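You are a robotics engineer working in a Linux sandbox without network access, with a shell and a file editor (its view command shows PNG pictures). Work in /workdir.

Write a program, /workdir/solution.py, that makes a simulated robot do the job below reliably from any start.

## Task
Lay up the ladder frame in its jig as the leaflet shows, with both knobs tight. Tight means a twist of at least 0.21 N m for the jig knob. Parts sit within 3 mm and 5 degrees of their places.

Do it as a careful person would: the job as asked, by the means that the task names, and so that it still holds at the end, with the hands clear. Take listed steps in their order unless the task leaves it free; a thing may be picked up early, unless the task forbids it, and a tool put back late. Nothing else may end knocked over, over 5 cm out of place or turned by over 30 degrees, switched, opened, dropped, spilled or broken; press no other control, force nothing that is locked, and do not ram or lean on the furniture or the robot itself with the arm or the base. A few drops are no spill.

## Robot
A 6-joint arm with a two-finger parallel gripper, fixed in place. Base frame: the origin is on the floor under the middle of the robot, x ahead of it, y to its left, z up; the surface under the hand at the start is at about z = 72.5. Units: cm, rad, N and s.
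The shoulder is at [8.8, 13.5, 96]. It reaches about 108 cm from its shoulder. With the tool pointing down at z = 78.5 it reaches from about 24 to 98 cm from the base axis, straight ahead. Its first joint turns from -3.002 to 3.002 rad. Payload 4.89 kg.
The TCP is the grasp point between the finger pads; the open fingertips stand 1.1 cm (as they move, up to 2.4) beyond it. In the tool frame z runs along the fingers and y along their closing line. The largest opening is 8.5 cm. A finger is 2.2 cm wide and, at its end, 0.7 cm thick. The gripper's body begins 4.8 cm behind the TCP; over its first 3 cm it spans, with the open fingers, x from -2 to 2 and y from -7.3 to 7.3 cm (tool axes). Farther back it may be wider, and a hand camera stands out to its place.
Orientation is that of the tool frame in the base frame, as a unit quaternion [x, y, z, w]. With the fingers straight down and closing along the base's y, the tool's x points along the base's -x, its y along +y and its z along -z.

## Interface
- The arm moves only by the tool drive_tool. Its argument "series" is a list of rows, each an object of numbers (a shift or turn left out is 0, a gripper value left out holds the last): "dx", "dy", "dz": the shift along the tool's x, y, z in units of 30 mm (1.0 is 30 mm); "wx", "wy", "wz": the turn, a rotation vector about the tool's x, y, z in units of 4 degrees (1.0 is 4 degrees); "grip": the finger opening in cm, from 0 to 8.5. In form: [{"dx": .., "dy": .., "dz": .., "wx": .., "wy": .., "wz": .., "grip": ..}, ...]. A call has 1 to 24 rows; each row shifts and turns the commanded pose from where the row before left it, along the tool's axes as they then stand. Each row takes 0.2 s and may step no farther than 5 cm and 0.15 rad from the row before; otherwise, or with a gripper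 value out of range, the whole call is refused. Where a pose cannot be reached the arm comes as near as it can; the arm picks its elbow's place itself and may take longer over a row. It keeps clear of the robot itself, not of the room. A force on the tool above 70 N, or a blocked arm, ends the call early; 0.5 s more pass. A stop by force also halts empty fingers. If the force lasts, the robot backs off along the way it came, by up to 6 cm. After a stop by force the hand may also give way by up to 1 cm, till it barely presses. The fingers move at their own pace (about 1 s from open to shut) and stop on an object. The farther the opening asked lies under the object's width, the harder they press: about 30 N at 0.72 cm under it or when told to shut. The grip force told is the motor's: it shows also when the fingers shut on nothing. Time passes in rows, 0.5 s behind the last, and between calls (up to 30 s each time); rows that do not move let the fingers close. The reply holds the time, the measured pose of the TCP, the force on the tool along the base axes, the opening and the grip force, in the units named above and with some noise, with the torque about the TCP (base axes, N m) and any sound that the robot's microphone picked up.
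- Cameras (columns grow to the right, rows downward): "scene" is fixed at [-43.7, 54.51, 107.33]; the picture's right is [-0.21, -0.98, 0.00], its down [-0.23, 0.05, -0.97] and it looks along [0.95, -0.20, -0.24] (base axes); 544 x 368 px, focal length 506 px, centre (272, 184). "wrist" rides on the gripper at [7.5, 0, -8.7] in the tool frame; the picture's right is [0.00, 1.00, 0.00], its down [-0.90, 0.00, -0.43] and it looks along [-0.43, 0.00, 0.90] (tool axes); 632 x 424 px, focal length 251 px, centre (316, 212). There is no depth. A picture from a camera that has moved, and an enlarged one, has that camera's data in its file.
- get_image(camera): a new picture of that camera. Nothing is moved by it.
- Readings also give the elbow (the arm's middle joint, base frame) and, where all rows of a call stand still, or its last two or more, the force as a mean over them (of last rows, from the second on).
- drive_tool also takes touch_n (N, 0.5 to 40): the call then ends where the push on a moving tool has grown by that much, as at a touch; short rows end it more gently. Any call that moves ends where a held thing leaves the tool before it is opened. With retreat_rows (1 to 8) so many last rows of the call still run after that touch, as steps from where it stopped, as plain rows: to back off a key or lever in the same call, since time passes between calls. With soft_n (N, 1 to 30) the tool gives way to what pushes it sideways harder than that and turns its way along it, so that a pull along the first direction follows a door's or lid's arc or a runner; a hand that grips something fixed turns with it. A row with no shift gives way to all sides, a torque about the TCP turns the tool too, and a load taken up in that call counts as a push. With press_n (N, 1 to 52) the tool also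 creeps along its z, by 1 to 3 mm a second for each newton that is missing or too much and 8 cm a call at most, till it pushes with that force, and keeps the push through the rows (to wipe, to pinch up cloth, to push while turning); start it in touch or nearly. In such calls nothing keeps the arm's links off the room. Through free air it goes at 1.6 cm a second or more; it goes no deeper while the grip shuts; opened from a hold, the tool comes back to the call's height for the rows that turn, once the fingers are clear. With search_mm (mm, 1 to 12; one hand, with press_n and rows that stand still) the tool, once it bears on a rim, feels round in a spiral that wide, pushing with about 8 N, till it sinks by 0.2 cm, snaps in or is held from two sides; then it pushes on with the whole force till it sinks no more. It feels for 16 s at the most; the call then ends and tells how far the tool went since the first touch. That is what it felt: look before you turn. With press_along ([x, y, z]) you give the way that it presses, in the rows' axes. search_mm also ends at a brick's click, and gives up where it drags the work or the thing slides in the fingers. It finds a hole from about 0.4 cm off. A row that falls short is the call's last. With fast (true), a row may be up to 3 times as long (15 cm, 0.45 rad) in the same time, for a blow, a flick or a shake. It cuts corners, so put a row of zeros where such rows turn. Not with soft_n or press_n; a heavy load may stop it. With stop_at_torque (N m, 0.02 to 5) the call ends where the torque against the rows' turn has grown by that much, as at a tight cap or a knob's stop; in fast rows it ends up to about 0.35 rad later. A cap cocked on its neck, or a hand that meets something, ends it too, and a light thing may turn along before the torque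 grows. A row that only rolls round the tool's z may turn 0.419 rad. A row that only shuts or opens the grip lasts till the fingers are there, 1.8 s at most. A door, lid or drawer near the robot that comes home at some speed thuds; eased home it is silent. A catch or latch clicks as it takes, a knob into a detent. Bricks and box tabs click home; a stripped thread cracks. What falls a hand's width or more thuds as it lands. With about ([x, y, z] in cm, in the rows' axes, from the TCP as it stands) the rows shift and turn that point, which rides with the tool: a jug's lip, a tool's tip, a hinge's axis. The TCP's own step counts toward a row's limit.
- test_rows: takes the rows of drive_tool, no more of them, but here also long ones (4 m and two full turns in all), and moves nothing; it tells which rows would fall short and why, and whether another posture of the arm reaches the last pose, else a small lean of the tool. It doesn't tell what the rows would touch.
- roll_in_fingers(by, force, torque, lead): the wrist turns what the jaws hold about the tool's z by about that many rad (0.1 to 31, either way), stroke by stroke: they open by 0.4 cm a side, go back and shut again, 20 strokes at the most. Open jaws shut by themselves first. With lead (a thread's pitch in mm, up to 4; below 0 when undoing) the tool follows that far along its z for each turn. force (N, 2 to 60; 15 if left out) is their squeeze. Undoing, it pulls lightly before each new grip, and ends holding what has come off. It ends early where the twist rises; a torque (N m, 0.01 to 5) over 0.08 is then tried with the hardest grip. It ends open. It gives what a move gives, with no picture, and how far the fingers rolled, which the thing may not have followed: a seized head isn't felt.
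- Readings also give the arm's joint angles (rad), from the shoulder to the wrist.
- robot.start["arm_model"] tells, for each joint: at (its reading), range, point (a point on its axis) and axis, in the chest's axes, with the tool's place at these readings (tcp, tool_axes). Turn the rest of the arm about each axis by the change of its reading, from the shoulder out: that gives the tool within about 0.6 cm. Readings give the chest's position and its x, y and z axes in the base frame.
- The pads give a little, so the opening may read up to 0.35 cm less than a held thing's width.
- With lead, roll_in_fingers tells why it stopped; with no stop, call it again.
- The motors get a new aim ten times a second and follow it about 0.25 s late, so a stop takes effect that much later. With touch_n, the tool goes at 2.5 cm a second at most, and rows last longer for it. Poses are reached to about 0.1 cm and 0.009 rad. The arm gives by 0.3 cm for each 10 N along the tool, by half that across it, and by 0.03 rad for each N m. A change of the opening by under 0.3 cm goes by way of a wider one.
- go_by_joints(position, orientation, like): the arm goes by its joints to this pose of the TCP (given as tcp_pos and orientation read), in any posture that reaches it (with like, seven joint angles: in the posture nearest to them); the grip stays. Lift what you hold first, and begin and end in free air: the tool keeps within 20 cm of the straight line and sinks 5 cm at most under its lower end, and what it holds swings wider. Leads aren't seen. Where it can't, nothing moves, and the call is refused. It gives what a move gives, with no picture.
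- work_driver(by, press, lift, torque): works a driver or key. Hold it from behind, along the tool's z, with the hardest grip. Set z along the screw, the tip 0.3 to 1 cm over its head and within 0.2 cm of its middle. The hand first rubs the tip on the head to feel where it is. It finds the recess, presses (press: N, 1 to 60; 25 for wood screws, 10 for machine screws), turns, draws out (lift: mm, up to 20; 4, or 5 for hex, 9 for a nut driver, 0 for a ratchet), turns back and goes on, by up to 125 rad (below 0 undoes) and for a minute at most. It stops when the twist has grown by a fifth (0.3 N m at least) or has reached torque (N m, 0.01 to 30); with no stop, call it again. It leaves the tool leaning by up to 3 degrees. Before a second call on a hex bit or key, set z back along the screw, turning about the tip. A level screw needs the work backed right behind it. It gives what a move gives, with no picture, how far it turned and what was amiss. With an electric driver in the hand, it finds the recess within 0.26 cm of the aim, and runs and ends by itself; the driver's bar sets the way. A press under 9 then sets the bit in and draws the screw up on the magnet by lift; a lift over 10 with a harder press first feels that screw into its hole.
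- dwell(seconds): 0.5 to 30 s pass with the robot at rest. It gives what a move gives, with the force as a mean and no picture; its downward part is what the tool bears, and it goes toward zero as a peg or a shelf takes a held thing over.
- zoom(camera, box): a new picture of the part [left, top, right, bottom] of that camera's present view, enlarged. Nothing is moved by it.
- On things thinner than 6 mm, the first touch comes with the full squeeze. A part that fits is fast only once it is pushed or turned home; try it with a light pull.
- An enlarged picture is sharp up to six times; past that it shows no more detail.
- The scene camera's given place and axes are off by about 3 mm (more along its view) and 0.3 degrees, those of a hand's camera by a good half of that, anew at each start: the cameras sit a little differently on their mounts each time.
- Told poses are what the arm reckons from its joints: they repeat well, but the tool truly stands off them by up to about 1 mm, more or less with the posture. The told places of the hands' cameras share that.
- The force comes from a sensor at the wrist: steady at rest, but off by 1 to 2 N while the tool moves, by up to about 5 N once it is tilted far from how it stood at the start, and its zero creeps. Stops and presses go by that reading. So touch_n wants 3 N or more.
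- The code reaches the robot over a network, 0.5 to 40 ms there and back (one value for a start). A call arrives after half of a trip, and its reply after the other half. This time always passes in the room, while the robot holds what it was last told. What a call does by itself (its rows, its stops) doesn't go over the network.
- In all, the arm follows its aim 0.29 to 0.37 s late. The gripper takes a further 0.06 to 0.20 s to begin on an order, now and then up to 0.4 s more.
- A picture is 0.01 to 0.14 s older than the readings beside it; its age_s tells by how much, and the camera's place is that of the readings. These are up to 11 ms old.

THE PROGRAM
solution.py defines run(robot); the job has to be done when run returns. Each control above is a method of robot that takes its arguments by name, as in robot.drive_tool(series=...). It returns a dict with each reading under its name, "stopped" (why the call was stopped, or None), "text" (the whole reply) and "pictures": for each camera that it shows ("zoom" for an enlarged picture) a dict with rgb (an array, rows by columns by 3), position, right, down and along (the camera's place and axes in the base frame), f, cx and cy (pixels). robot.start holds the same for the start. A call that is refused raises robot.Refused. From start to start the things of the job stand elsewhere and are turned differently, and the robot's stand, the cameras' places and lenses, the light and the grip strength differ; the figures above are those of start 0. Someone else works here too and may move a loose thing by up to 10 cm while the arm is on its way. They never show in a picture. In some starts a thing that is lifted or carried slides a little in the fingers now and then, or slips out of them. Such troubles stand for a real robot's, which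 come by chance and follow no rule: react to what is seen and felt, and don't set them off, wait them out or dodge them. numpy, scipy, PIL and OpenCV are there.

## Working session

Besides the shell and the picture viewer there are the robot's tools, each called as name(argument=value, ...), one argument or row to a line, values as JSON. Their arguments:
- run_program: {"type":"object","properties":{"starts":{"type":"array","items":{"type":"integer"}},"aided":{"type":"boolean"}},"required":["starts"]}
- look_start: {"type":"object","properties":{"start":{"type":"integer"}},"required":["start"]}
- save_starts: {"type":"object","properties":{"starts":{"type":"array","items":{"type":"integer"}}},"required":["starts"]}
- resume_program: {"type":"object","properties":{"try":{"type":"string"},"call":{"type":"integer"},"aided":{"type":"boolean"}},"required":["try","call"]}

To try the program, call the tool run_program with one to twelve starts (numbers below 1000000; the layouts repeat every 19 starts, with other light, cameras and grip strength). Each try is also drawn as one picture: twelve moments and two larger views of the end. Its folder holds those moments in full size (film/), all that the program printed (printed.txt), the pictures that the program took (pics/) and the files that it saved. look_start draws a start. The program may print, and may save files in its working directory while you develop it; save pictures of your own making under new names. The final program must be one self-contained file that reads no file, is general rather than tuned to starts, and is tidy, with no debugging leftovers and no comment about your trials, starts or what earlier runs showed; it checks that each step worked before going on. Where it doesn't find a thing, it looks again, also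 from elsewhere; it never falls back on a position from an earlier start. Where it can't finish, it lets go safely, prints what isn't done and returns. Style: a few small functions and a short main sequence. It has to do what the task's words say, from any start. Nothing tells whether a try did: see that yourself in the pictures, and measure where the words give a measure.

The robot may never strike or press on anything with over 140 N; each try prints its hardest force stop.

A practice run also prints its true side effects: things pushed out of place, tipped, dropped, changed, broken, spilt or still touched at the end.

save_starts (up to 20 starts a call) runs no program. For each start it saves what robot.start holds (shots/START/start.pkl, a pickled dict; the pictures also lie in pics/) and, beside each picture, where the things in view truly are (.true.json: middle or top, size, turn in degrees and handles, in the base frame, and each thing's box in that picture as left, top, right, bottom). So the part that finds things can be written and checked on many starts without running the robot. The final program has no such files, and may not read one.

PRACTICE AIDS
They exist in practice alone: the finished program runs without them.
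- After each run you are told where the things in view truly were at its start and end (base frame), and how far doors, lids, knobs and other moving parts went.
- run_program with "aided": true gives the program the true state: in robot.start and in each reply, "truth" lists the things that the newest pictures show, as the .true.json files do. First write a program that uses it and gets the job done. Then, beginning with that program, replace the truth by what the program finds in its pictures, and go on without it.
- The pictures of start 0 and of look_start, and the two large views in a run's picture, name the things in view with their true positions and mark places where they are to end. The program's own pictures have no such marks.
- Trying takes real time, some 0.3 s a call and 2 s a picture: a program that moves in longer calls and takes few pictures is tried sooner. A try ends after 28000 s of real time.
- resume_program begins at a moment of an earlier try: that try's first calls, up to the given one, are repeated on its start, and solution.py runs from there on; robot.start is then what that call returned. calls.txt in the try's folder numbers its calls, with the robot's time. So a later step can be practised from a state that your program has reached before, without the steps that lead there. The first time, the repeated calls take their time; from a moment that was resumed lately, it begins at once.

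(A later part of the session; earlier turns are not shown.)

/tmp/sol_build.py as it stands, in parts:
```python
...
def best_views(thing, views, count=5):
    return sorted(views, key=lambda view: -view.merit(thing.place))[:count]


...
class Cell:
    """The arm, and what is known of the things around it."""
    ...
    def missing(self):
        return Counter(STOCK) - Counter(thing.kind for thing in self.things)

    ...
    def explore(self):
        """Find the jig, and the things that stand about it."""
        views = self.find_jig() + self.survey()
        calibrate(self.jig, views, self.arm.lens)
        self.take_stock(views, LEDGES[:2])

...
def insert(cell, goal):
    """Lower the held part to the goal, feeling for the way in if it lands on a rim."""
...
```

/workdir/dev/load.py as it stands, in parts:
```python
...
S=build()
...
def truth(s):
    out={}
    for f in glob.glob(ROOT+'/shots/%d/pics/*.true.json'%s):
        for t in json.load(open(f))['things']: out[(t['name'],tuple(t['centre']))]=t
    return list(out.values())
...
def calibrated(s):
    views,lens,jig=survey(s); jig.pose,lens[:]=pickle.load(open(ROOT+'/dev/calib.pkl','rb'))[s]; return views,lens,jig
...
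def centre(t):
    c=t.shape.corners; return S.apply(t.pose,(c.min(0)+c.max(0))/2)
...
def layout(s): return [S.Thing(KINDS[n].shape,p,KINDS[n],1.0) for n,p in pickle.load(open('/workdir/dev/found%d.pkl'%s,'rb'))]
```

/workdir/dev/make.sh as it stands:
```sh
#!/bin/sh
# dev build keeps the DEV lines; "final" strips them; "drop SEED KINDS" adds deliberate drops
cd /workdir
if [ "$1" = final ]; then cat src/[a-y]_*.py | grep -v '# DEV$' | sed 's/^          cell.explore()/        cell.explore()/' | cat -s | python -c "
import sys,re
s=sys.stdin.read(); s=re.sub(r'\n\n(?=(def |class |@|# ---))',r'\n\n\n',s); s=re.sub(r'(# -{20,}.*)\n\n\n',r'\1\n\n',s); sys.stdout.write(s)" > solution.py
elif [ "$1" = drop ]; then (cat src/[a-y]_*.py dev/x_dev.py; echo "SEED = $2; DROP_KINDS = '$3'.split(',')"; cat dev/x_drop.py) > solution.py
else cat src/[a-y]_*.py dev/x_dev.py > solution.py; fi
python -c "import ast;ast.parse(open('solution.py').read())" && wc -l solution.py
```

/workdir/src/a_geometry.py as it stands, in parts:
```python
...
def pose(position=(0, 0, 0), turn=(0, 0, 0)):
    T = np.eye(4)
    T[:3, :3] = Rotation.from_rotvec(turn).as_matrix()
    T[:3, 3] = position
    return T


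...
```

```bash
cd /workdir && cat src/g_cell.py src/h_job.py
```

```text
# ---------------------------------------------------------------- getting about and looking

STOCK = [LEAFLET, RACK] + [kind for kind in PARTS for _ in kind.seats]
GROUPS = (LEAFLET, RACK), (RAIL, CLAMP, CROSS_TUBE, END_TUBE), (LUG, KNOB, BUSH, PIN)
SURVEY = [(-20, -12), (-44, -12), (-46, 4), (-42, 17), (-21, 14), (0, 12), (20, 16), (40, 17), (42, 2), (42, -13),
          (21, -13), (21, 1), (0, -15)]
CLEAR = 1.2
LEDGES = 0, 1.2, 2.5, 3, PLATE, PLATE + 1.3, PLATE + 2.5, PLATE + 3.7      # the heights at which a part may land


class Cell:
    """The arm, and what is known of the things around it."""

    def __init__(self, robot):
        self.arm = Arm(robot)
        self.jig, self.things, self.seated = None, [], []
        self.held = self.grip = None        # the held part, and its pose in the tool frame
        self.spot = None                    # where the last step took place
        self.turns = cycle((0, 0.6, -0.6, 1.2, -1.2))

    def others(self, *parts):
        return [thing for thing in self.things if thing not in (*parts, self.held)]

    def loose(self, kind=None):
        return [thing for thing in self.others(*self.seated) if thing.kind in PARTS and kind in (None, thing.kind)]

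    def missing(self):
        return Counter(STOCK) - Counter(thing.kind for thing in self.things)

    def room(self, obstacles, T):
        room = obstacles.room(self.arm.hand().shape, T, 2)
        return room if self.held is None else min(room, obstacles.room(self.held.shape, T @ self.grip, 2))

    def arch(self, poses):
        """The poses, at heights at which the hand passes clear of all that is known. What it holds is kept low."""
        obstacles, heights, steps = Obstacles(self.others()), [], np.arange(len(poses))
        for T in poses:
            if self.held is None:
                least = max(0, BENCH + 16 - T[2, 3])
            else:
                corners = apply(T, np.r_[apply(self.grip, self.held.shape.corners), self.arm.hand().shape.corners])
                least = BENCH + CLEAR - corners[:, 2].min()
            lifts = least + np.arange(0, 40, 0.5)
            heights.append(T[2, 3] + next((lift for lift in lifts if self.room(obstacles, raised(T, lift)) > CLEAR), 40))
        heights[0], heights[-1] = max(heights[0], poses[0][2, 3]), max(heights[-1], poses[-1][2, 3])
        heights = (heights - 1.2 * np.maximum(abs(steps[:, None] - steps) - 1, 0)).max(axis=1)
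        return [raised(T, height - T[2, 3]) for T, height in zip(poses, heights)]

    def travel(self, goal):
        """Go up, across and down to the goal; where the straight way is out of reach, by way of the jig."""
        start, step = self.arm.aim, 4.0 if self.held is None else 1.8
        middle = goal.copy()
        middle[:2, 3] = apply(self.jig.pose, (0, -8, 0))[:2] if self.jig else 0.9 * goal[:2, 3]
        for stops in (start, goal), (start, middle, goal):
            poses = self.arch([start] + [T for a, b in zip(stops, stops[1:]) for T in way(a, b, step)])
            if all(reachable(T, 0) for T in poses[3:]):
                return self.arm.move(*poses, goal, step=step + 0.8)
        raise Trouble('no free way for the arm')

    def look(self, point, distance=35, turn=0, lean=-0.2):
        """A picture of that place from above, with the hand turned so far from the arm's heading; or none."""
        obstacles = Obstacles(self.others())
        for pitch in sorted(np.arange(-0.6, 0.9, 0.05), key=lambda pitch: abs(pitch - lean)):
            T = tool_pose((0, 0, 0), np.arctan2(point[1], point[0]) + turn, pitch)
            T[:3, 3] = point - apply(T, (7.5 - 0.24 * distance, 0, 0.97 * distance - 8.7))
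            if reachable(T) and self.room(obstacles, T) > 1.9:
                self.travel(T)
                return [self.arm.view()]
        return []

    def look_closely(self, part, turn):
        """A slanting picture of the part, and an enlarged one."""
        views = self.look(apply(part.pose, part.shape.middles[0]), 22 + part.kind.size[0] / 2, turn, 0.1)
        return views and views + self.arm.enlarge(views[0], apply(part.pose, part.shape.cloud))

    def find_jig(self):
        """Find the jig and set the camera right by it. Its frame has y away from the robot."""
        self.arm.grip(8.5)
        self.arm.move(raised(self.arm.aim, max(0, BENCH + 38 - self.arm.aim[2, 3])))
        ahead, views = np.arctan2(*self.arm.pose[1::-1, 3]), []
        for bearing in ahead + np.array([0, 0.6, -0.6, 1.2, -1.2]):
            self.arm.move(flat(yaw=bearing) @ tool_pose((50, 0, BENCH + 45), 0, -0.15))
            views.append(self.arm.view())
            matches = Chart(views, flat(yaw=bearing) @ flat(55, 0, BENCH), (110, 130), []).matches(JIG, 4, [0])
            for jig in sorted(matches, key=lambda jig: -jig.score)[:1]:
                if jig.score > 0.5:
                    yaw = heading(jig.pose) + np.pi * (jig.pose[:2, 1] @ jig.place[:2] < 0)
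                    jig.pose = flat(*jig.place[:2], BENCH + PLATE, yaw)
                    near = [view for u, v, turn in ((0, -3, 0), (-8, 0, -1.4), (8, 0, 1.4))
                            for view in self.look(apply(jig.pose, (u, v, 0)), 32, turn)]
                    calibrate(jig, near, self.arm.lens)
                    if jig.score > 0.7:
                        self.jig, self.things, self.spot = jig, [jig], jig.place
                        return near
        raise Trouble('the jig is not to be seen')

    def survey(self):
        turn = next(self.turns) / 2
        return [view for u, v in SURVEY for view in self.look(apply(self.jig.pose, (u, v, -PLATE)), 36, turn)]

    def nests(self, kind):
        """The places made for a part of that kind."""
        slots = [rack.pose @ flat(x, 0, 3, ACROSS) for rack in self.things if rack.kind is RACK for x in (7, 11.5)]
        return [self.jig.pose @ seat for seat in kind.seats] + slots * (kind is LUG)

    def forget(self, views):
        """Strike out the loose things that the views belie."""
        for thing in self.others(self.jig, *self.seated):
            shown = [view for view in best_views(thing, views) if view.merit(thing.place) > 3]
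            if len(shown) > 1 and agreement(thing, shown, self.things) < thing.kind.proof:
                log(self, 'forget', thing.kind.name, agreement(thing, shown, self.things))  # DEV
                self.things.remove(thing)

    def matches(self, views, group, heights, middle):
        """The matches, best first, for the missing things of the group: about a point, or all over the bench."""
        frame, size = (self.jig.pose @ flat(-2, 8, -PLATE), (132, 76)) if middle is None else (
            flat(*middle[:2], BENCH, heading(self.jig.pose)), (64, 64))
        wanted = {kind: count for kind, count in self.missing().items() if kind in group}
        chart = Chart(views, frame, size, self.things) if wanted else None
        found = [thing for kind, count in wanted.items()
                 for thing in chart.matches(kind, count + 3, heights if kind in PARTS else [0], self.nests(kind))]
        return sorted(found, key=lambda thing: -thing.score)

    def inspect(self, part, views):
        """Measure a doubtful match from close by and from two sides."""
        views = self.look_closely(part, -1.1) + self.look_closely(part, 1.1) + best_views(part, views, 2)
        return refit(part, [view.without(self.things) for view in views], self.things)

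    def take_stock(self, views, heights, middle=None):
        """Find the missing things in the views."""
        for group in GROUPS:
            doubted = []
            for thing in self.matches(views, group, heights, middle):
                kind, alike = thing.kind, [other for other in doubted if other.kind is thing.kind]
                if self.missing()[kind] and thing.score > 0.25 and len(alike) < 5 and is_apart(thing, self.things + alike):
                    if len(self.seated) or thing.score < 0.72 or middle is not None: log(self, 'match', thing.kind.name, thing.score, twist_of(inv(self.jig.pose) @ thing.pose))  # DEV
                    if kind in PARTS and thing.score < (0.7 if kind.stem else 0.8):
                        doubted.append(thing)
                        thing = self.inspect(thing, views)
                        log(self, '  close', thing.score, twist_of(inv(self.jig.pose) @ thing.pose), thing.pose[2, :3])  # DEV
                    if thing.score > kind.proof:
                        self.things.append(thing)
                        verify(self, thing)  # DEV

    def explore(self):
        """Find the jig, and the things that stand about it."""
        views = self.find_jig() + self.survey()
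        calibrate(self.jig, views, self.arm.lens)
        self.take_stock(views, LEDGES[:2])

    def search(self):
        """Look for what has moved: first where the last step took place, then all over the bench."""
        self.arm.grip(8.5)
        turn = next(self.turns)
        views = [view for angle in turn + np.array([0, 2.1, -2.1])
                 for view in self.look(np.r_[self.spot[:2] + 8 * flat(yaw=angle)[:2, 0], BENCH + 2], 31, turn)]
        self.forget(views)
        keep(self, views)  # DEV
        self.take_stock(views, LEDGES, self.spot)
        if self.missing():
            views += self.survey()
            self.forget(views)
            keep(self, views)  # DEV
            self.take_stock(views, LEDGES)


# ---------------------------------------------------------------- handling the parts

def close_views(cell, *things):
    """The whole picture, and an enlarged one of these things."""
    view = cell.arm.view()
    return [view] + cell.arm.enlarge(view, np.vstack([apply(thing.pose, thing.shape.cloud) for thing in things]))


def stand_off(part, T):
    """The pose, back from a grasp, from which the camera sees all of the part."""
    length = part.kind.size[0]
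    back = T @ flat(0.15 * length * (length > 5), 0, -6.5 - 0.6 * length - part.kind.size[2] / 2)
    return back if reachable(back, 0.3) else raised(T, 12)


def confirm(cell, part, grasp):
    """Measure the part anew from before its grasp."""
    cell.travel(stand_off(part, part.pose @ grasp.tool))
    seen = fit(replace(part), close_views(cell, part), cell.others(part), (0.6, 0.6, 0.01, 0.001, 0.001, 0.15))
    log(cell, 'seen', part.kind.name, seen.score, twist_of(inv(part.pose) @ seen.pose), 'grasp', grasp.cost, grasp.width, twist_of(inv(cell.jig.pose) @ part.pose @ grasp.tool))  # DEV
    if seen.score < part.kind.proof:
        cell.things.remove(part)
        raise Trouble('the %s is not where it was' % part.kind.name)
    spin = heading(inv(seen.pose) @ part.pose) * part.kind.round
    part.pose = seen.pose @ flat(yaw=spin)


def take(cell, part, grasp):
    """Grip the part."""
    arm, cell.spot = cell.arm, part.place.copy()
    arm.grip(max(grasp.opening, 4.5))
    confirm(cell, part, grasp)
    T = part.pose @ grasp.tool
    arm.grip(grasp.opening)
    arm.move(raised(T, 4.5), step=2.5)
    if not arm.feel(T, 7) and norm(arm.pose[:3, 3] - T[:3, 3]) > 0.3:
        log(cell, 'touch', twist_of(inv(T) @ arm.pose))  # DEV
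        cell.things.remove(part)
        raise Trouble('the fingers met something by the %s' % part.kind.name)
    arm.grip(0)
    log(cell, 'grip', arm.gap, arm.reply['grasp_force'], twist_of(inv(T) @ arm.pose), arm.reply['force'], arm.reply['moment'])  # DEV
    if not -0.45 < arm.gap - grasp.width < 0.25:
        arm.grip(grasp.opening)
        cell.things.remove(part)
        raise Trouble('the fingers did not get the %s' % part.kind.name)
    cell.held, cell.grip = part, inv(grasp.tool)


def lift(cell, grasp):
    """Lift the gripped part free; false where it holds fast."""
    arm, start = cell.arm, cell.arm.aim
    if grasp.slide[:2, 3].any():
        arm.feel(raised(grasp.slide @ arm.aim, 0.2), 15)
    free = arm.feel(raised(arm.aim, 1.2), 18, 0.5)
    if not free:
        log(cell, 'FAST', arm.pose[:3, 3] - start[:3, 3], arm.reply['force'])  # DEV
        arm.move(start, step=0.5)
    return free


def let_go(cell):
    arm, cell.held = cell.arm, None
    if arm.reply['grasp_force'] > 5:
        arm.grip(arm.gap + 0.95)
    arm.move(arm.aim @ flat(z=-4), step=1)


def measure_grip(cell, views):
    """Find how the held part sits in the fingers; it may have slid."""
    arm, part, others = cell.arm, cell.held, cell.others()
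    part.pose = arm.pose @ cell.grip
    best = fit(replace(part), views, others, (0.06, 0.06, 0.01, 0.01, 0.01, 0.01), views[0].camera)
    first = best.score  # DEV
    if best.score < 0.7 or norm(best.place - part.place) > 0.15:
        best.score += 0.02
        for tilt, shift in product((0, -0.25, 0.25), (0, 0.8)):
            guess = replace(part, pose=arm.pose @ pose((0, 0, shift), (0, tilt, 0)) @ cell.grip)
            fit(guess, views, others, (0.4, 0.06, 0.3, 0.02, 0.15, 0.02), arm.pose)
            best = max(best, guess, key=lambda thing: thing.score)
    log(cell, 'in hand', first, best.score, twist_of(inv(arm.pose) @ best.pose @ inv(cell.grip)), arm.gap, arm.reply['force'], arm.reply['moment'])  # DEV
    if best.score < 0.8 * part.kind.proof or arm.gap < 0.2:
        raise Trouble('the %s is not seen in the fingers' % part.kind.name)
    part.pose, cell.grip = best.pose, inv(arm.pose) @ best.pose


def sight(cell, goal):
    """Measure the held part and its seat in the same pictures; gives the pose of the tool that seats it."""
    part = cell.held
    part.pose = cell.arm.pose @ cell.grip
    views = close_views(cell, part, Thing(part.shape, goal))
    measure_grip(cell, views)
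    hosts = [thing for thing in cell.seated if part.kind in (BUSH, LUG) and thing.kind in (RAIL, END_TUBE)]
    host = min(hosts, key=lambda thing: thing.distance(goal[None, :3, 3])[0], default=cell.jig)
    seen = fit(replace(host), views, cell.others(host) + [part], (0.2, 0.2, 0.05, 0.002, 0.002, 0.004),
               reaches=(0.3, 0.15, 0.08, 0.05))
    log(cell, 'host', seen.score, (seen.pose @ inv(host.pose) @ goal)[:3, 3] - goal[:3, 3])  # DEV
    goal = seen.pose @ inv(host.pose) @ goal
    return goal @ flat(yaw=heading(inv(goal) @ part.pose) * part.kind.round) @ inv(cell.grip)


def entry(kind):
    """How high over its goal the part may first touch something."""
    return {RAIL: 3.7, END_TUBE: 2.6, CROSS_TUBE: 2.6, CLAMP: 2.7, KNOB: 1.5 - THREAD}.get(kind, kind.stem)


def insert(cell, goal):
    """Lower the held part to the goal, feeling for the way in if it lands on a rim."""
    arm, kind = cell.arm, cell.held.kind
    cell.travel(raised(goal @ inv(cell.grip), entry(kind) + 1.4))
    T = sight(cell, goal)
    for _ in range(4):
        arm.move(raised(T, entry(kind) + 0.6), step=0.5)
        T = sight(cell, goal)
        arm.move(raised(T, entry(kind) + 0.35), step=0.5)
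        arm.feel(raised(T, -0.3), 6, 0.3)
        log(cell, 'down', arm.pose[:3, 3] - T[:3, 3], arm.reply['force'], arm.reply['moment'])  # DEV
        if arm.pose[2, 3] - T[2, 3] > 0.3:
            arm.press(12, 3)
            log(cell, 'searched', arm.pose[:3, 3] - T[:3, 3], arm.reply['force'], said(cell))  # DEV
        if arm.pose[2, 3] - T[2, 3] < 0.42:
            return
        arm.move(raised(arm.aim, max(0, T[2, 3] + entry(kind) + 0.6 - arm.aim[2, 3])), step=0.5)
    raise Trouble('the %s does not go in' % kind.name)


def tighten(arm):
    """Run the knob down its thread till it takes the full twist."""
    for _ in range(6):
        stopped = arm.note(arm.robot.roll_in_fingers(by=31, force=15, torque=TWIST, lead=1.25))['stopped']
        log(arm, 'rolled', arm.pose[:3, 3], arm.gap, arm.reply['moment'], said(arm))  # DEV
        if stopped and 'torque' in stopped:
            return
        if stopped:
            break
    raise Trouble('the knob did not come tight')


def set_down(cell, grasp):
    """Put the held part on a free place of the bench."""
    arm, part = cell.arm, cell.held
    goal = parking(part, grasp, cell.jig, cell.things)
    T = goal @ grasp.tool
    cell.travel(raised(T, 2))
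    arm.feel(raised(T, -0.2), 5, 0.25)
    log(cell, 'parked', twist_of(inv(cell.jig.pose) @ goal), arm.pose[:3, 3] - T[:3, 3], arm.reply['force'])  # DEV
    part.pose, cell.spot = max((goal @ like for like in part.kind.likes), key=lambda lie: lie[2, 2]), goal[:3, 3]
    let_go(cell)


def misfit(part, seat):
    """How far the part is from its seat, as a share of what is allowed."""
    offset = min((inv(seat) @ part.pose @ like for like in part.kind.likes), key=lambda T: -np.trace(T))
    turn = np.arccos(min(1, offset[2, 2])) if part.kind.round else norm(twist_of(offset)[3:])
    return max(norm(offset[:3, 3]) / 0.3, turn / np.radians(5))


def check_seat(cell, part, seat):
    """Look whether the part sits where it belongs; in doubt, from more sides."""
    cell.arm.grip(4.5)
    cell.travel(stand_off(part, cell.arm.aim @ flat(z=4)))
    views = close_views(cell, part)
    for turn in (1.3, -1.3, None):
        fit(part, views, cell.others(), (0.3, 0.3, 0.3, 0.03, 0.03, 0.05))
        log(cell, 'PLACED', part.kind.name, part.score, misfit(part, seat), twist_of(inv(seat) @ part.pose))  # DEV
        if part.score > part.kind.proof and misfit(part, seat) < (0.75 if turn else 0.95):
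            return cell.seated.append(part)
        if turn:
            views += cell.look_closely(part, turn)
    cell.things.remove(part)
    raise Trouble('the %s does not sit right' % part.kind.name)


def transfer(cell, part, grasp, seat):
    """Bring the part to its seat. A knob that already holds on its stud is only tightened."""
    goal = placing(part.kind, grasp, seat, Obstacles(cell.others(part)))[1]
    take(cell, part, grasp)
    if lift(cell, grasp):
        insert(cell, goal)
    elif part.kind is not KNOB or norm((part.place - seat[:3, 3])[:2]) > 0.4:
        let_go(cell)
        raise Trouble('the %s holds fast' % part.kind.name)
    part.pose, cell.held, cell.spot = seat, None, seat[:3, 3]
    if part.kind is KNOB:
        tighten(cell.arm)
    let_go(cell)
    check_seat(cell, part, seat)


def make_way(cell, parts):
    """Move one of these parts, or one that blocks it, to a free place."""
    blockers = (other for part in parts for other in sorted(cell.loose(), key=part.gap_to)
                if other is not part and part.gap_to(other) < 3 and plan_lift(part, cell.others(other)))
    for part in chain(parts, blockers):
        grasp = plan_lift(part, cell.things)
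        if grasp:
            take(cell, part, grasp)
            if lift(cell, grasp):
                return set_down(cell, grasp)
            let_go(cell)
    cell.things = cell.others(*parts)
    raise Trouble('no part for the next seat can be taken')


def lies_on_jig(part, jig):
    points = apply(inv(jig.pose) @ part.pose, part.shape.skin)
    return np.any((abs(points[:, 0]) < 18.2) & (abs(points[:, 1]) < 11.7) & (points[:, 2] > -0.3))


def advance(cell, kind, seat):
    """One step toward filling the seat; true once it is filled. What lies astray on the jig goes first."""
    parts = [part for part in cell.loose() if lies_on_jig(part, cell.jig)] or cell.loose(kind)
    plans = []
    for part in parts:
        grasp = part.kind is kind and plan_transfer(part, seat, cell.things)
        plans += [(part, grasp)] if grasp else []
        if grasp and grasp.cost < 0.5:
            break
    if plans:
        transfer(cell, *min(plans, key=lambda plan: plan[1].cost), seat)
    else:
        make_way(cell, parts)
    return bool(plans)


def empty_hand(cell):
    """After a failed step: go up, and put aside what is still held."""
    arm, part = cell.arm, cell.held
    if part is not None and (arm.gap < 0.2 or 'left the tool' in (arm.reply['stopped'] or '')):
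        cell.things.remove(part)
        cell.held, cell.spot = None, arm.pose[:3, 3]
    if cell.held is not None:
        arm.feel(raised(arm.aim, 1.2), 18)
        set_down(cell, Grasp(inv(cell.grip), arm.gap))
    elif arm.pose[2, 3] < BENCH + 12:
        let_go(cell)


def install(cell, kind, seat):
    """Fill one seat, starting anew whenever a step fails."""
    failed = False
    save(cell)  # DEV
    for _ in range(12):
        try:
            if failed:
                empty_hand(cell)
                cell.search()
            failed = False
            if advance(cell, kind, seat):
                return
        except (Trouble, cell.arm.robot.Refused) as trouble:
            log(cell, 'TROUBLE', trouble, cell.arm.gap, cell.arm.pose[:3, 3], said(cell))  # DEV
            print('Trying again: %s.' % trouble)
            failed = True
    raise Trouble('a %s could not be seated' % kind.name)


def withdraw(cell):
    """Leave with an empty hand, clear of the work."""
    try:
        if cell.held is not None:
            empty_hand(cell)
        cell.arm.move(raised(cell.arm.aim, max(0, BENCH + 22 - cell.arm.aim[2, 3])), step=2)
    except (Trouble, cell.arm.robot.Refused) as trouble:
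        print('The hand could not get clear: %s.' % trouble)


def run(robot):
    cell = Cell(robot)
    seats = [(kind, seat) for kind in PARTS for seat in kind.seats]
    try:
        if restore(cell): seats = seats[len(cell.seated):]  # DEV
        else:  # DEV
          cell.explore()
        log(cell, 'missing', [k.name for k in cell.missing()], twist_of(cell.jig.pose), twist_of(cell.arm.lens))  # DEV
        while seats:
            install(cell, seats[0][0], cell.jig.pose @ seats[0][1])
            seats.pop(0)
    except (Trouble, robot.Refused) as trouble:
        print('Stopped: %s.' % trouble)
    withdraw(cell)
    print('Not done: %s.' % ', '.join(kind.name for kind, _ in seats) if seats else 'The frame is laid up and clamped.')
    print('sim time', cell.arm.reply['time_s'])  # DEV
```

```bash
cd /workdir && cat dev/x_dev.py dev/x_drop.py dev/resume.py dev/load.py dev/cases.py; cat /tmp/t9.py /tmp/t22.py /tmp/t26.py
```

```text
import pickle
np.set_printoptions(suppress=True, linewidth=200)
STATE = None
def log(cell, *words):
    arm = getattr(cell, 'arm', cell)
    with open('log.txt', 'a') as f:
        print('%4.0f' % arm.reply['time_s'], *[np.round(w, 2) if isinstance(w, (float, np.ndarray)) else w for w in words], file=f)
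def said(cell):
    return getattr(cell, 'arm', cell).reply['text'].split('chest axes')[-1].split(']]')[-1].replace('\n', ' | ')
def state(cell):
    return cell.arm.lens.tolist(), [(t.kind.name, t.pose.tolist(), t in cell.seated) for t in cell.things]
def save(cell):
    pickle.dump(state(cell), open('state_%06.1f.pkl' % cell.arm.reply['time_s'], 'wb'))
def keep(cell, views):
    pickle.dump((state(cell), cell.spot, len(views), TRUTH[-len(views):]), open('search_%06.1f.pkl' % cell.arm.reply['time_s'], 'wb'))
def restore(cell):
    if STATE is None or cell.arm.reply['time_s'] < 1: return False
    kinds = {k.name: k for k in PARTS + (JIG, RACK, LEAFLET)}
    cell.arm.lens[:] = STATE[0]
    cell.things = [Thing(kinds[n].shape, np.array(T), kinds[n], 1.0) for n, T, _ in STATE[1]]
    cell.seated = [t for t, row in zip(cell.things, STATE[1]) if row[2]]
    cell.jig = cell.things[0]; cell.spot = cell.jig.place
    return True
TRUTH = []
def _view(self):
    reply = self.robot.get_image(camera='wrist')
    TRUTH.append(reply.get('truth'))
    return View(reply['pictures']['wrist'], self.hand(), self.lens)
Arm.view = _view
def verify(cell, thing):
    c = thing.shape.corners; c = apply(thing.pose, (c.min(0) + c.max(0)) / 2)
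    rows = [t for truth in TRUTH[-5:] if truth for t in (truth['things'] if isinstance(truth, dict) else truth) if thing.kind.name in t['name'].replace('slotted ', '')]
    if rows and len(TRUTH) > 25:
        t = min(rows, key=lambda t: norm(c - t['centre']))
        log(cell, '  TRUTH', c - t['centre'], 'tilt', t['tilt'], 'mine', np.degrees(np.arccos(min(1, thing.pose[2, 2]))))


DROPS = {}
RNG = np.random.default_rng(SEED)
_travel, _move = Cell.travel, Arm.move
def travel(self, goal):
    part = self.held
    key = len(self.seated)
    if part is None or DROPS.get(key, 0) >= 1 or part.kind.name not in DROP_KINDS or not lies_on_jig(Thing(part.shape, goal @ self.grip), self.jig):
        return _travel(self, goal)
    DROPS[key] = DROPS.get(key, 0) + 1
    def move(*goals, step=4.0):
        arm = self.arm
        del arm.move
        poses = [arm.aim]
        for g in goals: poses += way(poses[-1], g, step)
        poses = poses[1:]
        safe = [i for i, T in enumerate(poses) if apply(inv(self.jig.pose), T[:3, 3])[1] > -17]
        k = int(RNG.choice(safe[len(safe) // 3:]))
        if k > 20:
            arm.follow(poses[:k - 20]); poses = poses[k - 20:]; k = 20
        rows = []
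        for before, after in zip([arm.aim, *poses], poses[:k + 3]):
            rows.append(dict(zip(('dx', 'dy', 'dz', 'wx', 'wy', 'wz'), (twist_of(inv(before) @ after) / np.repeat((3, np.radians(4)), 3)).tolist())))
        rows[k]['grip'] = min(8.5, arm.gap + 2.5)
        arm.note(arm.robot.drive_tool(series=rows))
        log(self, 'DROPPED', part.kind.name, twist_of(inv(self.jig.pose) @ poses[k] @ self.grip))
        arm.reply['stopped'] = 'left the tool'
        raise Trouble('dropped on purpose')
    self.arm.move = move
    _travel(self, goal)
Cell.travel = travel
"""usage: resume.py TRY TIME  -> builds solution.py with the state saved last before TIME and prints the call to resume from"""
import sys,glob,pickle,os
d='/workdir/runs/'+sys.argv[1]; t=float(sys.argv[2])
files=sorted(glob.glob(d+'/**/state_*.pkl',recursive=True),key=os.path.basename)
f=[x for x in files if float(x[-10:-4])<=t][-1]; t=float(f[-10:-4])
os.system('sh /workdir/dev/make.sh '+' '.join(repr(a) for a in sys.argv[3:]))
s=open('/workdir/solution.py').read().replace('STATE = None','STATE = %r'%(pickle.load(open(f,'rb')),))
open('/workdir/solution.py','w').write(s)
calls=[l.split() for l in open(d+'/calls.txt') if l[0].isdigit()]
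print('state',t,'call',[c for c in calls if abs(float(c[1])-t)<.11 and c[3] not in('get_image','zoom')][-1])
import sys,glob,json,os,re,cv2,numpy as np,types
ROOT='/workdir'
def build(parts=None):
    src=''.join(open(f).read() for f in sorted(glob.glob(ROOT+'/src/[a-y]_*.py'))+[ROOT+'/dev/x_dev.py'])
    m=types.ModuleType('sol'); sys.modules['sol']=m; open('/tmp/sol_build.py','w').write(src); exec(compile(src,'/tmp/sol_build.py','exec'),m.__dict__); return m
S=build()
def picture(path):
    path=path.replace('.png',''); d=json.load(open(path+'.json')); d['rgb']=cv2.imread(path+'.png')[:,:,::-1].copy(); return d
MOUNT=np.eye(4); a=np.arctan2(.4326,.9016); MOUNT[:3,:3]=np.array([[0,1,0],[-np.cos(a),0,-np.sin(a)],[-np.sin(a),0,np.cos(a)]]).T; MOUNT[:3,3]=(7.5,0,-8.7)
def view(path,lens,gap=8.5):
    p=picture(path); v=S.View(p,None,lens); v.hand=S.Thing(S.gripper(gap),v.told@np.linalg.inv(MOUNT)); v.rgb=p['rgb']; v.name=os.path.basename(path); return v
def rundir(s): return ROOT+'/runs/%s_start%d'%('009' if s<10 else '010',s)
def survey(s):
    d=rundir(s); lens=np.eye(4); files=sorted(glob.glob(d+'/pics/*_wrist.png')+glob.glob(d+'/pics/*_zoom.png'))
    views=[view(f,lens) for f in files[-26:]]
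    x,y,yaw=map(float,open(d+'/printed.txt').read().split()[1:4])
    return views,lens,S.Thing(S.JIG.shape,S.flat(x,y,S.BENCH+S.PLATE,yaw),S.JIG)
def truth(s):
    out={}
    for f in glob.glob(ROOT+'/shots/%d/pics/*.true.json'%s):
        for t in json.load(open(f))['things']: out[(t['name'],tuple(t['centre']))]=t
    return list(out.values())
def draw(v,things,others=(),scale=2,hand=False):
    im=cv2.resize(v.rgb,None,fx=scale,fy=scale,interpolation=cv2.INTER_CUBIC)
    for t in things:
        for u in v.outline(t,others)[1]: cv2.circle(im,tuple(int(round(k)) for k in (u+.5)*scale-.5),1,(255,0,255),-1)
    if hand:
        h=v.hand; P=S.apply(h.pose,h.shape.points[h.shape.seen_from(S.apply(np.linalg.inv(h.pose),v.camera[:3,3]))])
        for u in v.project(P[v.shows(P)]): cv2.circle(im,tuple(int(round(k)) for k in (u+.5)*scale-.5),2,(0,255,255),-1)
    return im[:,:,::-1]
import pickle
def calibrated(s):
    views,lens,jig=survey(s); jig.pose,lens[:]=pickle.load(open(ROOT+'/dev/calib.pkl','rb'))[s]; return views,lens,jig
np.set_printoptions(precision=3,suppress=True,linewidth=170)
NAMES={'jig pin':'pin','flanged bush':'bush','side rail':'rail','slotted end tube':'end tube'}
def centre(t):
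    c=t.shape.corners; return S.apply(t.pose,(c.min(0)+c.max(0))/2)
def truedist(t,tr):
    d=[np.linalg.norm(centre(t)-x['centre']) for x in tr if t.kind.name in x['name'].replace('slotted ','')]
    return min(d) if d else -1
KINDS={k.name:k for k in S.PARTS+(S.RACK,S.LEAFLET,S.JIG)}
def layout(s): return [S.Thing(KINDS[n].shape,p,KINDS[n],1.0) for n,p in pickle.load(open('/workdir/dev/found%d.pkl'%s,'rb'))]
"""the searches of a run, for offline work"""
import sys,pickle; sys.path.insert(0,'/workdir/dev')
from load import *
from picat import pictures
def name_of(t):
    n=t['name'].replace('slotted ','').replace('plain middle','cross')
    return next((k for k in KINDS if k in n and k!='jig'),None)
def cases(run,local=True):
    pics=[(t,f) for t,f in pictures(run)]
    for f in sorted(glob.glob('/workdir/runs/%s/search_*.pkl'%run)):
        (lens,rows),spot,n,truths=pickle.load(open(f,'rb')); t=float(f[-10:-4]); lens=np.array(lens)
        if local and n>3: continue
        files=[p for tt,p in pics if tt<=t+.06 and 'wrist' in p][-min(n,3 if n<=3 else 13):]
        cell=S.Cell.__new__(S.Cell); cell.things=[S.Thing(KINDS[k].shape,np.array(T),KINDS[k],1.0) for k,T,_ in rows]
        cell.seated=[x for x,r in zip(cell.things,rows) if r[2]]; cell.jig=cell.things[0]; cell.held=None; cell.spot=spot
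        cell.arm=types.SimpleNamespace(lens=lens,reply={'time_s':t})
        tr={}
        for T in truths[-len(files):]:
            for x in (T['things'] if isinstance(T,dict) else T or []): tr[tuple(x['centre'])]=x
        new=[x for x in tr.values() if name_of(x) and x['centre'][2]>70 and not any(y.kind.name==name_of(x) and np.linalg.norm(centre(y)-x['centre'])<1 for y in cell.things)]
        yield types.SimpleNamespace(run=run,t=t,cell=cell,files=files,lens=lens,new=new,later=[(tt,p) for tt,p in pics if tt>t+.06])
def crop(v,p,r=6,size=240):
    c=v.project(np.array(p,float)); h=int(r*v.f/np.linalg.norm(v.camera[:3,3]-p))
    return cv2.resize(cv2.getRectSubPix(v.rgb[:,:,::-1].copy(),(2*h,2*h),tuple(map(float,np.clip(c,0,v.size-1)))),(size,size),interpolation=cv2.INTER_CUBIC)
import sys,time,pickle; sys.path.insert(0,'/workdir/dev')
from load import *
def show(x,g):
    T=x.pose@g.tool; tilt=np.arccos(-T[2,2]); k=x.kind; tip=S.apply(g.tool,(0,0,S.fingertip(g.width)))
    return ' %.1f'%g.cost+('t%.1f'%tilt if tilt>0.1 else '')+('L' if x.pose[2,2]<.8 else '')+('s%.1f'%np.linalg.norm(g.slide[:2,3]) if g.slide[:2,3].any() else '')+('x%.1f'%g.offset if g.offset>.3 else '')+('n' if g.opening-g.width<1 else '')+('w%.1f'%g.width if abs(g.width-k.size[1])>.1 else '')+'z%.1f'%tip[2]
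if __name__=='__main__':
  for s in map(int,sys.argv[1:]):
    th=layout(s); J=th[0].pose; done=[]; line=''; t=time.time()
    for x in th[1:]:
        if x.kind is S.KNOB: x.pose[2,3]=S.BENCH+.4
        S.settled(x)
    lugs=[x for x in th if x.kind is S.LUG]; rack=[x for x in th if x.kind is S.RACK][0]
    for x,u in zip(lugs,(7,11.5)): x.pose=rack.pose@S.flat(u,0,3,S.ACROSS)
    for k in S.PARTS:
        line+=' |'+k.name[:2]
        for seat in k.seats:
          for _ in range(3):
            parts=[x for x in th if x.kind is k and x not in done]
            for x in parts:
                g=S.plan_transfer(x,J@seat,th)
                if g: break
            if g: line+=show(x,g); break
            x=parts[0]; g=S.plan_lift(x,th); line+=' ['; m=x
            if not g:
                for m in sorted([y for y in th if y.kind in S.PARTS and y not in done and y is not x and y.gap_to(x)<3],key=x.gap_to):
                    if S.plan_lift(x,[y for y in th if y is not m]):
                        g=S.plan_lift(m,th)
                        if g: break
            if not g: line+='STUCK]'; break
            line+=m.kind.name+show(m,g); m.pose=S.parking(m,g,th[0],th); line+='->%s]'%S.apply(np.linalg.inv(J),m.place)[:2].round(0)
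          x.pose=J@seat; done.append(x)
    print(s,'%.0fs'%(time.time()-t),line,flush=True)
"""initial survey, offline"""
import sys,time,pickle; sys.path.insert(0,'/workdir/dev')
from load import *
for s in map(int,sys.argv[1:]):
    views,lens,jig=calibrated(s); views=[v for v in views if 'wrist' in v.name]
    cell=S.Cell.__new__(S.Cell); cell.jig=jig; cell.things=[jig]; cell.seated=[]; cell.held=None
    cell.find_jig=lambda:views; cell.survey=lambda:[]; cell.arm=types.SimpleNamespace(lens=lens)
    t=time.time(); cell.explore(); tr=truth(s); old=layout(s)
    line=' '.join('%s%.2f%s'%(x.kind.name[:2],x.score,'' if d<.25 and tilt<.1 else '(%.1f,%.1f)'%(d,tilt)) for x in cell.things[1:] for d,tilt in [min((np.linalg.norm(centre(x)-centre(y)),abs(x.pose[2,2]-y.pose[2,2])) for y in old if y.kind is x.kind)])
    print(s,len(views),'%.0fs'%(time.time()-t),[k.name for k in cell.missing()],line,flush=True)
    pickle.dump([(x.kind.name,x.pose) for x in cell.things],open('/tmp/found%d.pkl'%s,'wb'))
"""local searches offline: rank of the true match"""
import sys,time; sys.path.insert(0,'/workdir/dev')
from cases import *
os.chdir('/tmp')
for run in sys.argv[1:]:
    seen=0
    for c in cases(run):
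        if not c.new:
            seen+=1
            if seen>3: continue
        V=[view(f,c.lens) for f in c.files]; t=time.time(); cell=c.cell
        for group in S.GROUPS:
            m=cell.matches(V,group,S.LEDGES,cell.spot); out=[]; kept=[]
            for x in m:
                if len(kept)<5 and S.is_apart(x,cell.things+[y for y in kept if y.kind is x.kind]):
                    kept.append(x); d=min([np.linalg.norm(centre(x)-n['centre']) for n in c.new if name_of(n)==x.kind.name]+[99])
                    out.append('%.2f%s'%(x.score,'*(%.1f)'%d if d<3 else '%s'%S.apply(np.linalg.inv(cell.jig.pose),x.place).round().astype(int)))
            if m: print(run[4:],c.t,[(name_of(n),n['tilt']) for n in c.new],' '.join(out),'%.0fs'%(time.time()-t),flush=True)
```

```bash
cd /workdir && cat > /tmp/t22.py <<'EOF'
"""initial survey, offline"""
import sys,time,pickle; sys.path.insert(0,'/workdir/dev')
from load import *
os.chdir('/tmp')
for s in map(int,sys.argv[1:]):
    views,lens,jig=calibrated(s); views=[v for v in views if 'wrist' in v.name]
    cell=S.Cell.__new__(S.Cell); cell.jig=jig; cell.things=[jig]; cell.seated=[]; cell.held=None
    cell.find_jig=lambda:views; cell.survey=lambda:[]; cell.arm=types.SimpleNamespace(lens=lens,reply={'time_s':0})
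    looks=[]
    cell.look_closely=lambda part,turn:(looks.append('%s%.2f'%(part.kind.name[:2],part.score)) if turn>0 else 0) and [] or (S.best_views(part,views,4)[2:] if turn>0 else [])
    t=time.time(); cell.explore(); tr=truth(s); old=layout(s)
    line=' '.join('%s%.2f%s'%(x.kind.name[:2],x.score,'' if d<.25 and tilt<.1 else '(%.1f,%.1f)'%(d,tilt)) for x in cell.things[1:] for d,tilt in [min((np.linalg.norm(centre(x)-centre(y)),abs(x.pose[2,2]-y.pose[2,2])) for y in old if y.kind is x.kind)])
    print(s,len(views),'%.0fs'%(time.time()-t),'jig%.2f'%jig.score,[k.name for k in cell.missing()],line,'LOOKS',*looks,flush=True)
    pickle.dump([(x.kind.name,x.pose) for x in cell.things],open('/tmp/found%d.pkl'%s,'wb'))
EOF
export OMP_NUM_THREADS=1 OPENBLAS_NUM_THREADS=1
(python /tmp/t22.py 0 1 2 3 4 5 6 7 8 9 > /tmp/s0.txt 2>&1 &) ; python /tmp/t22.py 10 11 12 13 14 15 16 17 18 > /tmp/s1.txt 2>&1; sleep 30; cat /tmp/s0.txt /tmp/s1.txt
```

```text
0 13 26s jig0.87 [] le0.97 ra0.95 ra0.92 cl0.91 ra0.91 en0.89 cr0.89 en0.87 cl0.85 kn0.92 kn0.91 lu0.80 lu0.79 bu0.77 bu0.74 bu0.72 bu0.72 pi0.70 pi0.71 pi0.53(0.3,0.0) pi0.64 LOOKS pi0.68 pi0.63 pi0.62
1 13 25s jig0.87 [] le0.97 ra0.95 cl0.94 ra0.93 cl0.93 cr0.92 ra0.92 en0.90 en0.87 kn0.93 kn0.92 bu0.79 lu0.79 lu0.77 bu0.76 bu0.73 bu0.73 pi0.71 pi0.72 pi0.72 pi0.55(0.4,0.0) LOOKS pi0.69 pi0.69 pi0.63
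2 13 25s jig0.88 [] le0.96 ra0.91 cl0.95 cl0.94 ra0.92 cr0.91 en0.90 ra0.90 en0.90 kn0.90 kn0.88 lu0.81 bu0.80 lu0.78 bu0.74 pi0.74 bu0.73 pi0.72 bu0.82 pi0.66 pi0.64 LOOKS bu0.69 pi0.63 pi0.61
3 13 28s jig0.85 [] le0.97 ra0.93 cl0.92 ra0.92 ra0.92 cl0.89 cr0.89(0.3,0.0) en0.88 en0.87 kn0.91 kn0.89 lu0.79 lu0.77(4.5,0.0) bu0.76 bu0.74 bu0.73 bu0.76 pi0.70 pi0.68 pi0.59 pi0.61 LOOKS bu0.69 pi0.67 pi0.63 pi0.58 pi0.58
4 13 25s jig0.87 [] le0.97 ra0.94 cl0.95 cl0.94 ra0.93 cr0.92 ra0.90 en0.90 en0.89 kn0.92 kn0.91 lu0.82 bu0.79 lu0.78 bu0.75 bu0.74 pi0.73 bu0.71 pi0.71 pi0.70 pi0.71 LOOKS pi0.68 pi0.67 pi0.66
5 13 23s jig0.87 [] le0.96(0.3,0.0) ra0.94 cl0.95 cl0.94 ra0.93 ra0.91 cr0.89 en0.89 en0.87 kn0.93 kn0.91 lu0.81 bu0.78 lu0.77 bu0.74 bu0.73 bu0.70 pi0.73 pi0.67 pi0.68 pi0.66 LOOKS pi0.70 pi0.68 pi0.65 pi0.62
6 13 23s jig0.86 [] le0.95(0.3,0.0) ra0.94 cl0.94 ra0.91 cl0.91 ra0.91 cr0.90 en0.87 en0.86 kn0.90 kn0.88 lu0.78 bu0.76 lu0.75 bu0.74 bu0.72 bu0.71 pi0.71 pi0.70 pi0.68 pi0.67 LOOKS pi0.69 pi0.66 pi0.65 pi0.63
7 13 25s jig0.84 [] le0.96 ra0.93 cl0.93 ra0.92 cl0.91 ra0.90 cr0.90 en0.88 en0.88 kn0.91 kn0.86 lu0.79 lu0.76 bu0.74 pi0.70 pi0.68 bu0.76 pi0.62 bu0.68 pi0.60 bu0.78 LOOKS pi0.67 pi0.65 bu0.63 pi0.61 bu0.57 pi0.57 bu0.56
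8 13 31s jig0.87 [] ra0.96 le0.94(0.3,0.0) ra0.92 cl0.92 ra0.91 cr0.91 en0.89 cl0.89 en0.85 kn0.92 kn0.89 lu0.80 lu0.77 bu0.72 bu0.70 bu0.73 pi0.72 bu0.82 pi0.63(0.5,0.0) pi0.69 pi0.66 LOOKS bu0.70 pi0.69 bu0.69 pi0.65 pi0.64 pi0.63
9 13 27s jig0.87 [] le0.95(0.3,0.0) ra0.95 ra0.94 cl0.94 ra0.93 cl0.93 en0.90 cr0.87 en0.85 kn0.92 kn0.92 lu0.80 bu0.78 bu0.77 bu0.77 lu0.76 pi0.72 pi0.72 pi0.70 bu0.70 pi0.65 LOOKS pi0.69 pi0.69 pi0.67 bu0.67 pi0.61
10 13 25s jig0.87 [] le0.96(0.3,0.0) ra0.95 ra0.94 ra0.94 cl0.92 cr0.91 en0.91 cl0.88 en0.87 kn0.93 kn0.90 lu0.79 bu0.78 lu0.77 bu0.76 bu0.76 bu0.73 pi0.71 pi0.67 pi0.68 pi0.63 LOOKS pi0.66 pi0.65 pi0.60
11 13 25s jig0.87 [] le0.96(0.4,0.0) ra0.94 ra0.94 ra0.93 en0.92 cl0.92 cl0.92 cr0.90 en0.90 kn0.93 kn0.90 lu0.81 lu0.79 bu0.76 bu0.75 bu0.75 bu0.70 pi0.72 pi0.68 pi0.68 pi0.66 LOOKS pi0.69 pi0.66 pi0.63 pi0.63
12 13 25s jig0.89 [] le0.97(0.3,0.0) ra0.96 cl0.95 ra0.95 cl0.94 ra0.93 en0.92 en0.91 cr0.85 kn0.94 kn0.92 lu0.83 lu0.80 bu0.79 bu0.77 bu0.76 pi0.73 pi0.71 pi0.71 pi0.66 bu0.73 LOOKS pi0.67 pi0.65 bu0.51
13 13 26s jig0.87 [] le0.96 ra0.94 cl0.95 cl0.94 ra0.93 ra0.91 en0.89 cr0.87 en0.86 kn0.90 kn0.88 lu0.81 lu0.78 bu0.74 bu0.74 bu0.73 bu0.73 pi0.70 pi0.73 pi0.68 pi0.68 LOOKS pi0.69 pi0.66 pi0.66
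14 13 26s jig0.86 [] le0.95 ra0.94 cl0.94 ra0.93 ra0.92 cl0.92 en0.90 en0.89 cr0.84 kn0.89 kn0.89 lu0.79(4.5,0.0) lu0.78 bu0.76 bu0.75 bu0.71 bu0.70 pi0.71 pi0.70 pi0.70 pi0.67 LOOKS pi0.67 pi0.66 pi0.66 pi0.65
15 13 24s jig0.86 [] le0.96 ra0.95 cl0.95 cl0.94 ra0.92 en0.91 ra0.91 en0.88 cr0.82 kn0.92 kn0.90 lu0.78(4.5,0.0) bu0.77 bu0.77 lu0.77 bu0.76 bu0.76 pi0.70 pi0.72 pi0.69 pi0.67 LOOKS cr0.78 bu0.68 pi0.68 pi0.67 pi0.65 pi0.64
16 13 25s jig0.86 ['pin'] le0.96(0.3,0.0) ra0.94 cl0.93 ra0.92 en0.89 cl0.89 ra0.89 cr0.88 en0.87 kn0.91 kn0.90 lu0.80 bu0.79 lu0.78 bu0.75 bu0.74 pi0.71 pi0.71 pi0.56(0.3,0.0) bu0.76 LOOKS pi0.69 pi0.68 pi0.63 pi0.63 bu0.57 pi0.31
17 13 27s jig0.84 [] le0.96 ra0.86 cl0.93 cl0.93 ra0.92 ra0.90 en0.86 en0.84 cr0.81 kn0.92 kn0.91 lu0.77 lu0.76 bu0.62(0.3,0.0) bu0.70 pi0.71 pi0.70 pi0.68 bu0.67 pi0.64 bu0.68 LOOKS bu0.69 bu0.69 pi0.68 pi0.67 pi0.64 bu0.62 pi0.57 bu0.56
18 13 28s jig0.89 [] le0.96 ra0.94 cl0.95 ra0.93 cl0.91 ra0.91 en0.90 en0.89 cr0.87 kn0.93 kn0.91 lu0.81 bu0.80 bu0.79 lu0.78 bu0.73 bu0.72 pi0.71 pi0.69 pi0.67 pi0.63 LOOKS pi0.64 pi0.61 pi0.60
```

```bash
cd /workdir && grep -n "settled" src/*.py; sed -i '/S.settled(x)/d' /tmp/t9.py; for s in $(seq 0 18); do cp dev/found$s.pkl /tmp/found_old$s.pkl; done; export OMP_NUM_THREADS=1 OPENBLAS_NUM_THREADS=1; (cd /tmp; nohup python /tmp/t9.py $(seq 0 18) > /tmp/plan.txt 2>&1 &); sh dev/make.sh
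```

```text
1381 solution.py
```

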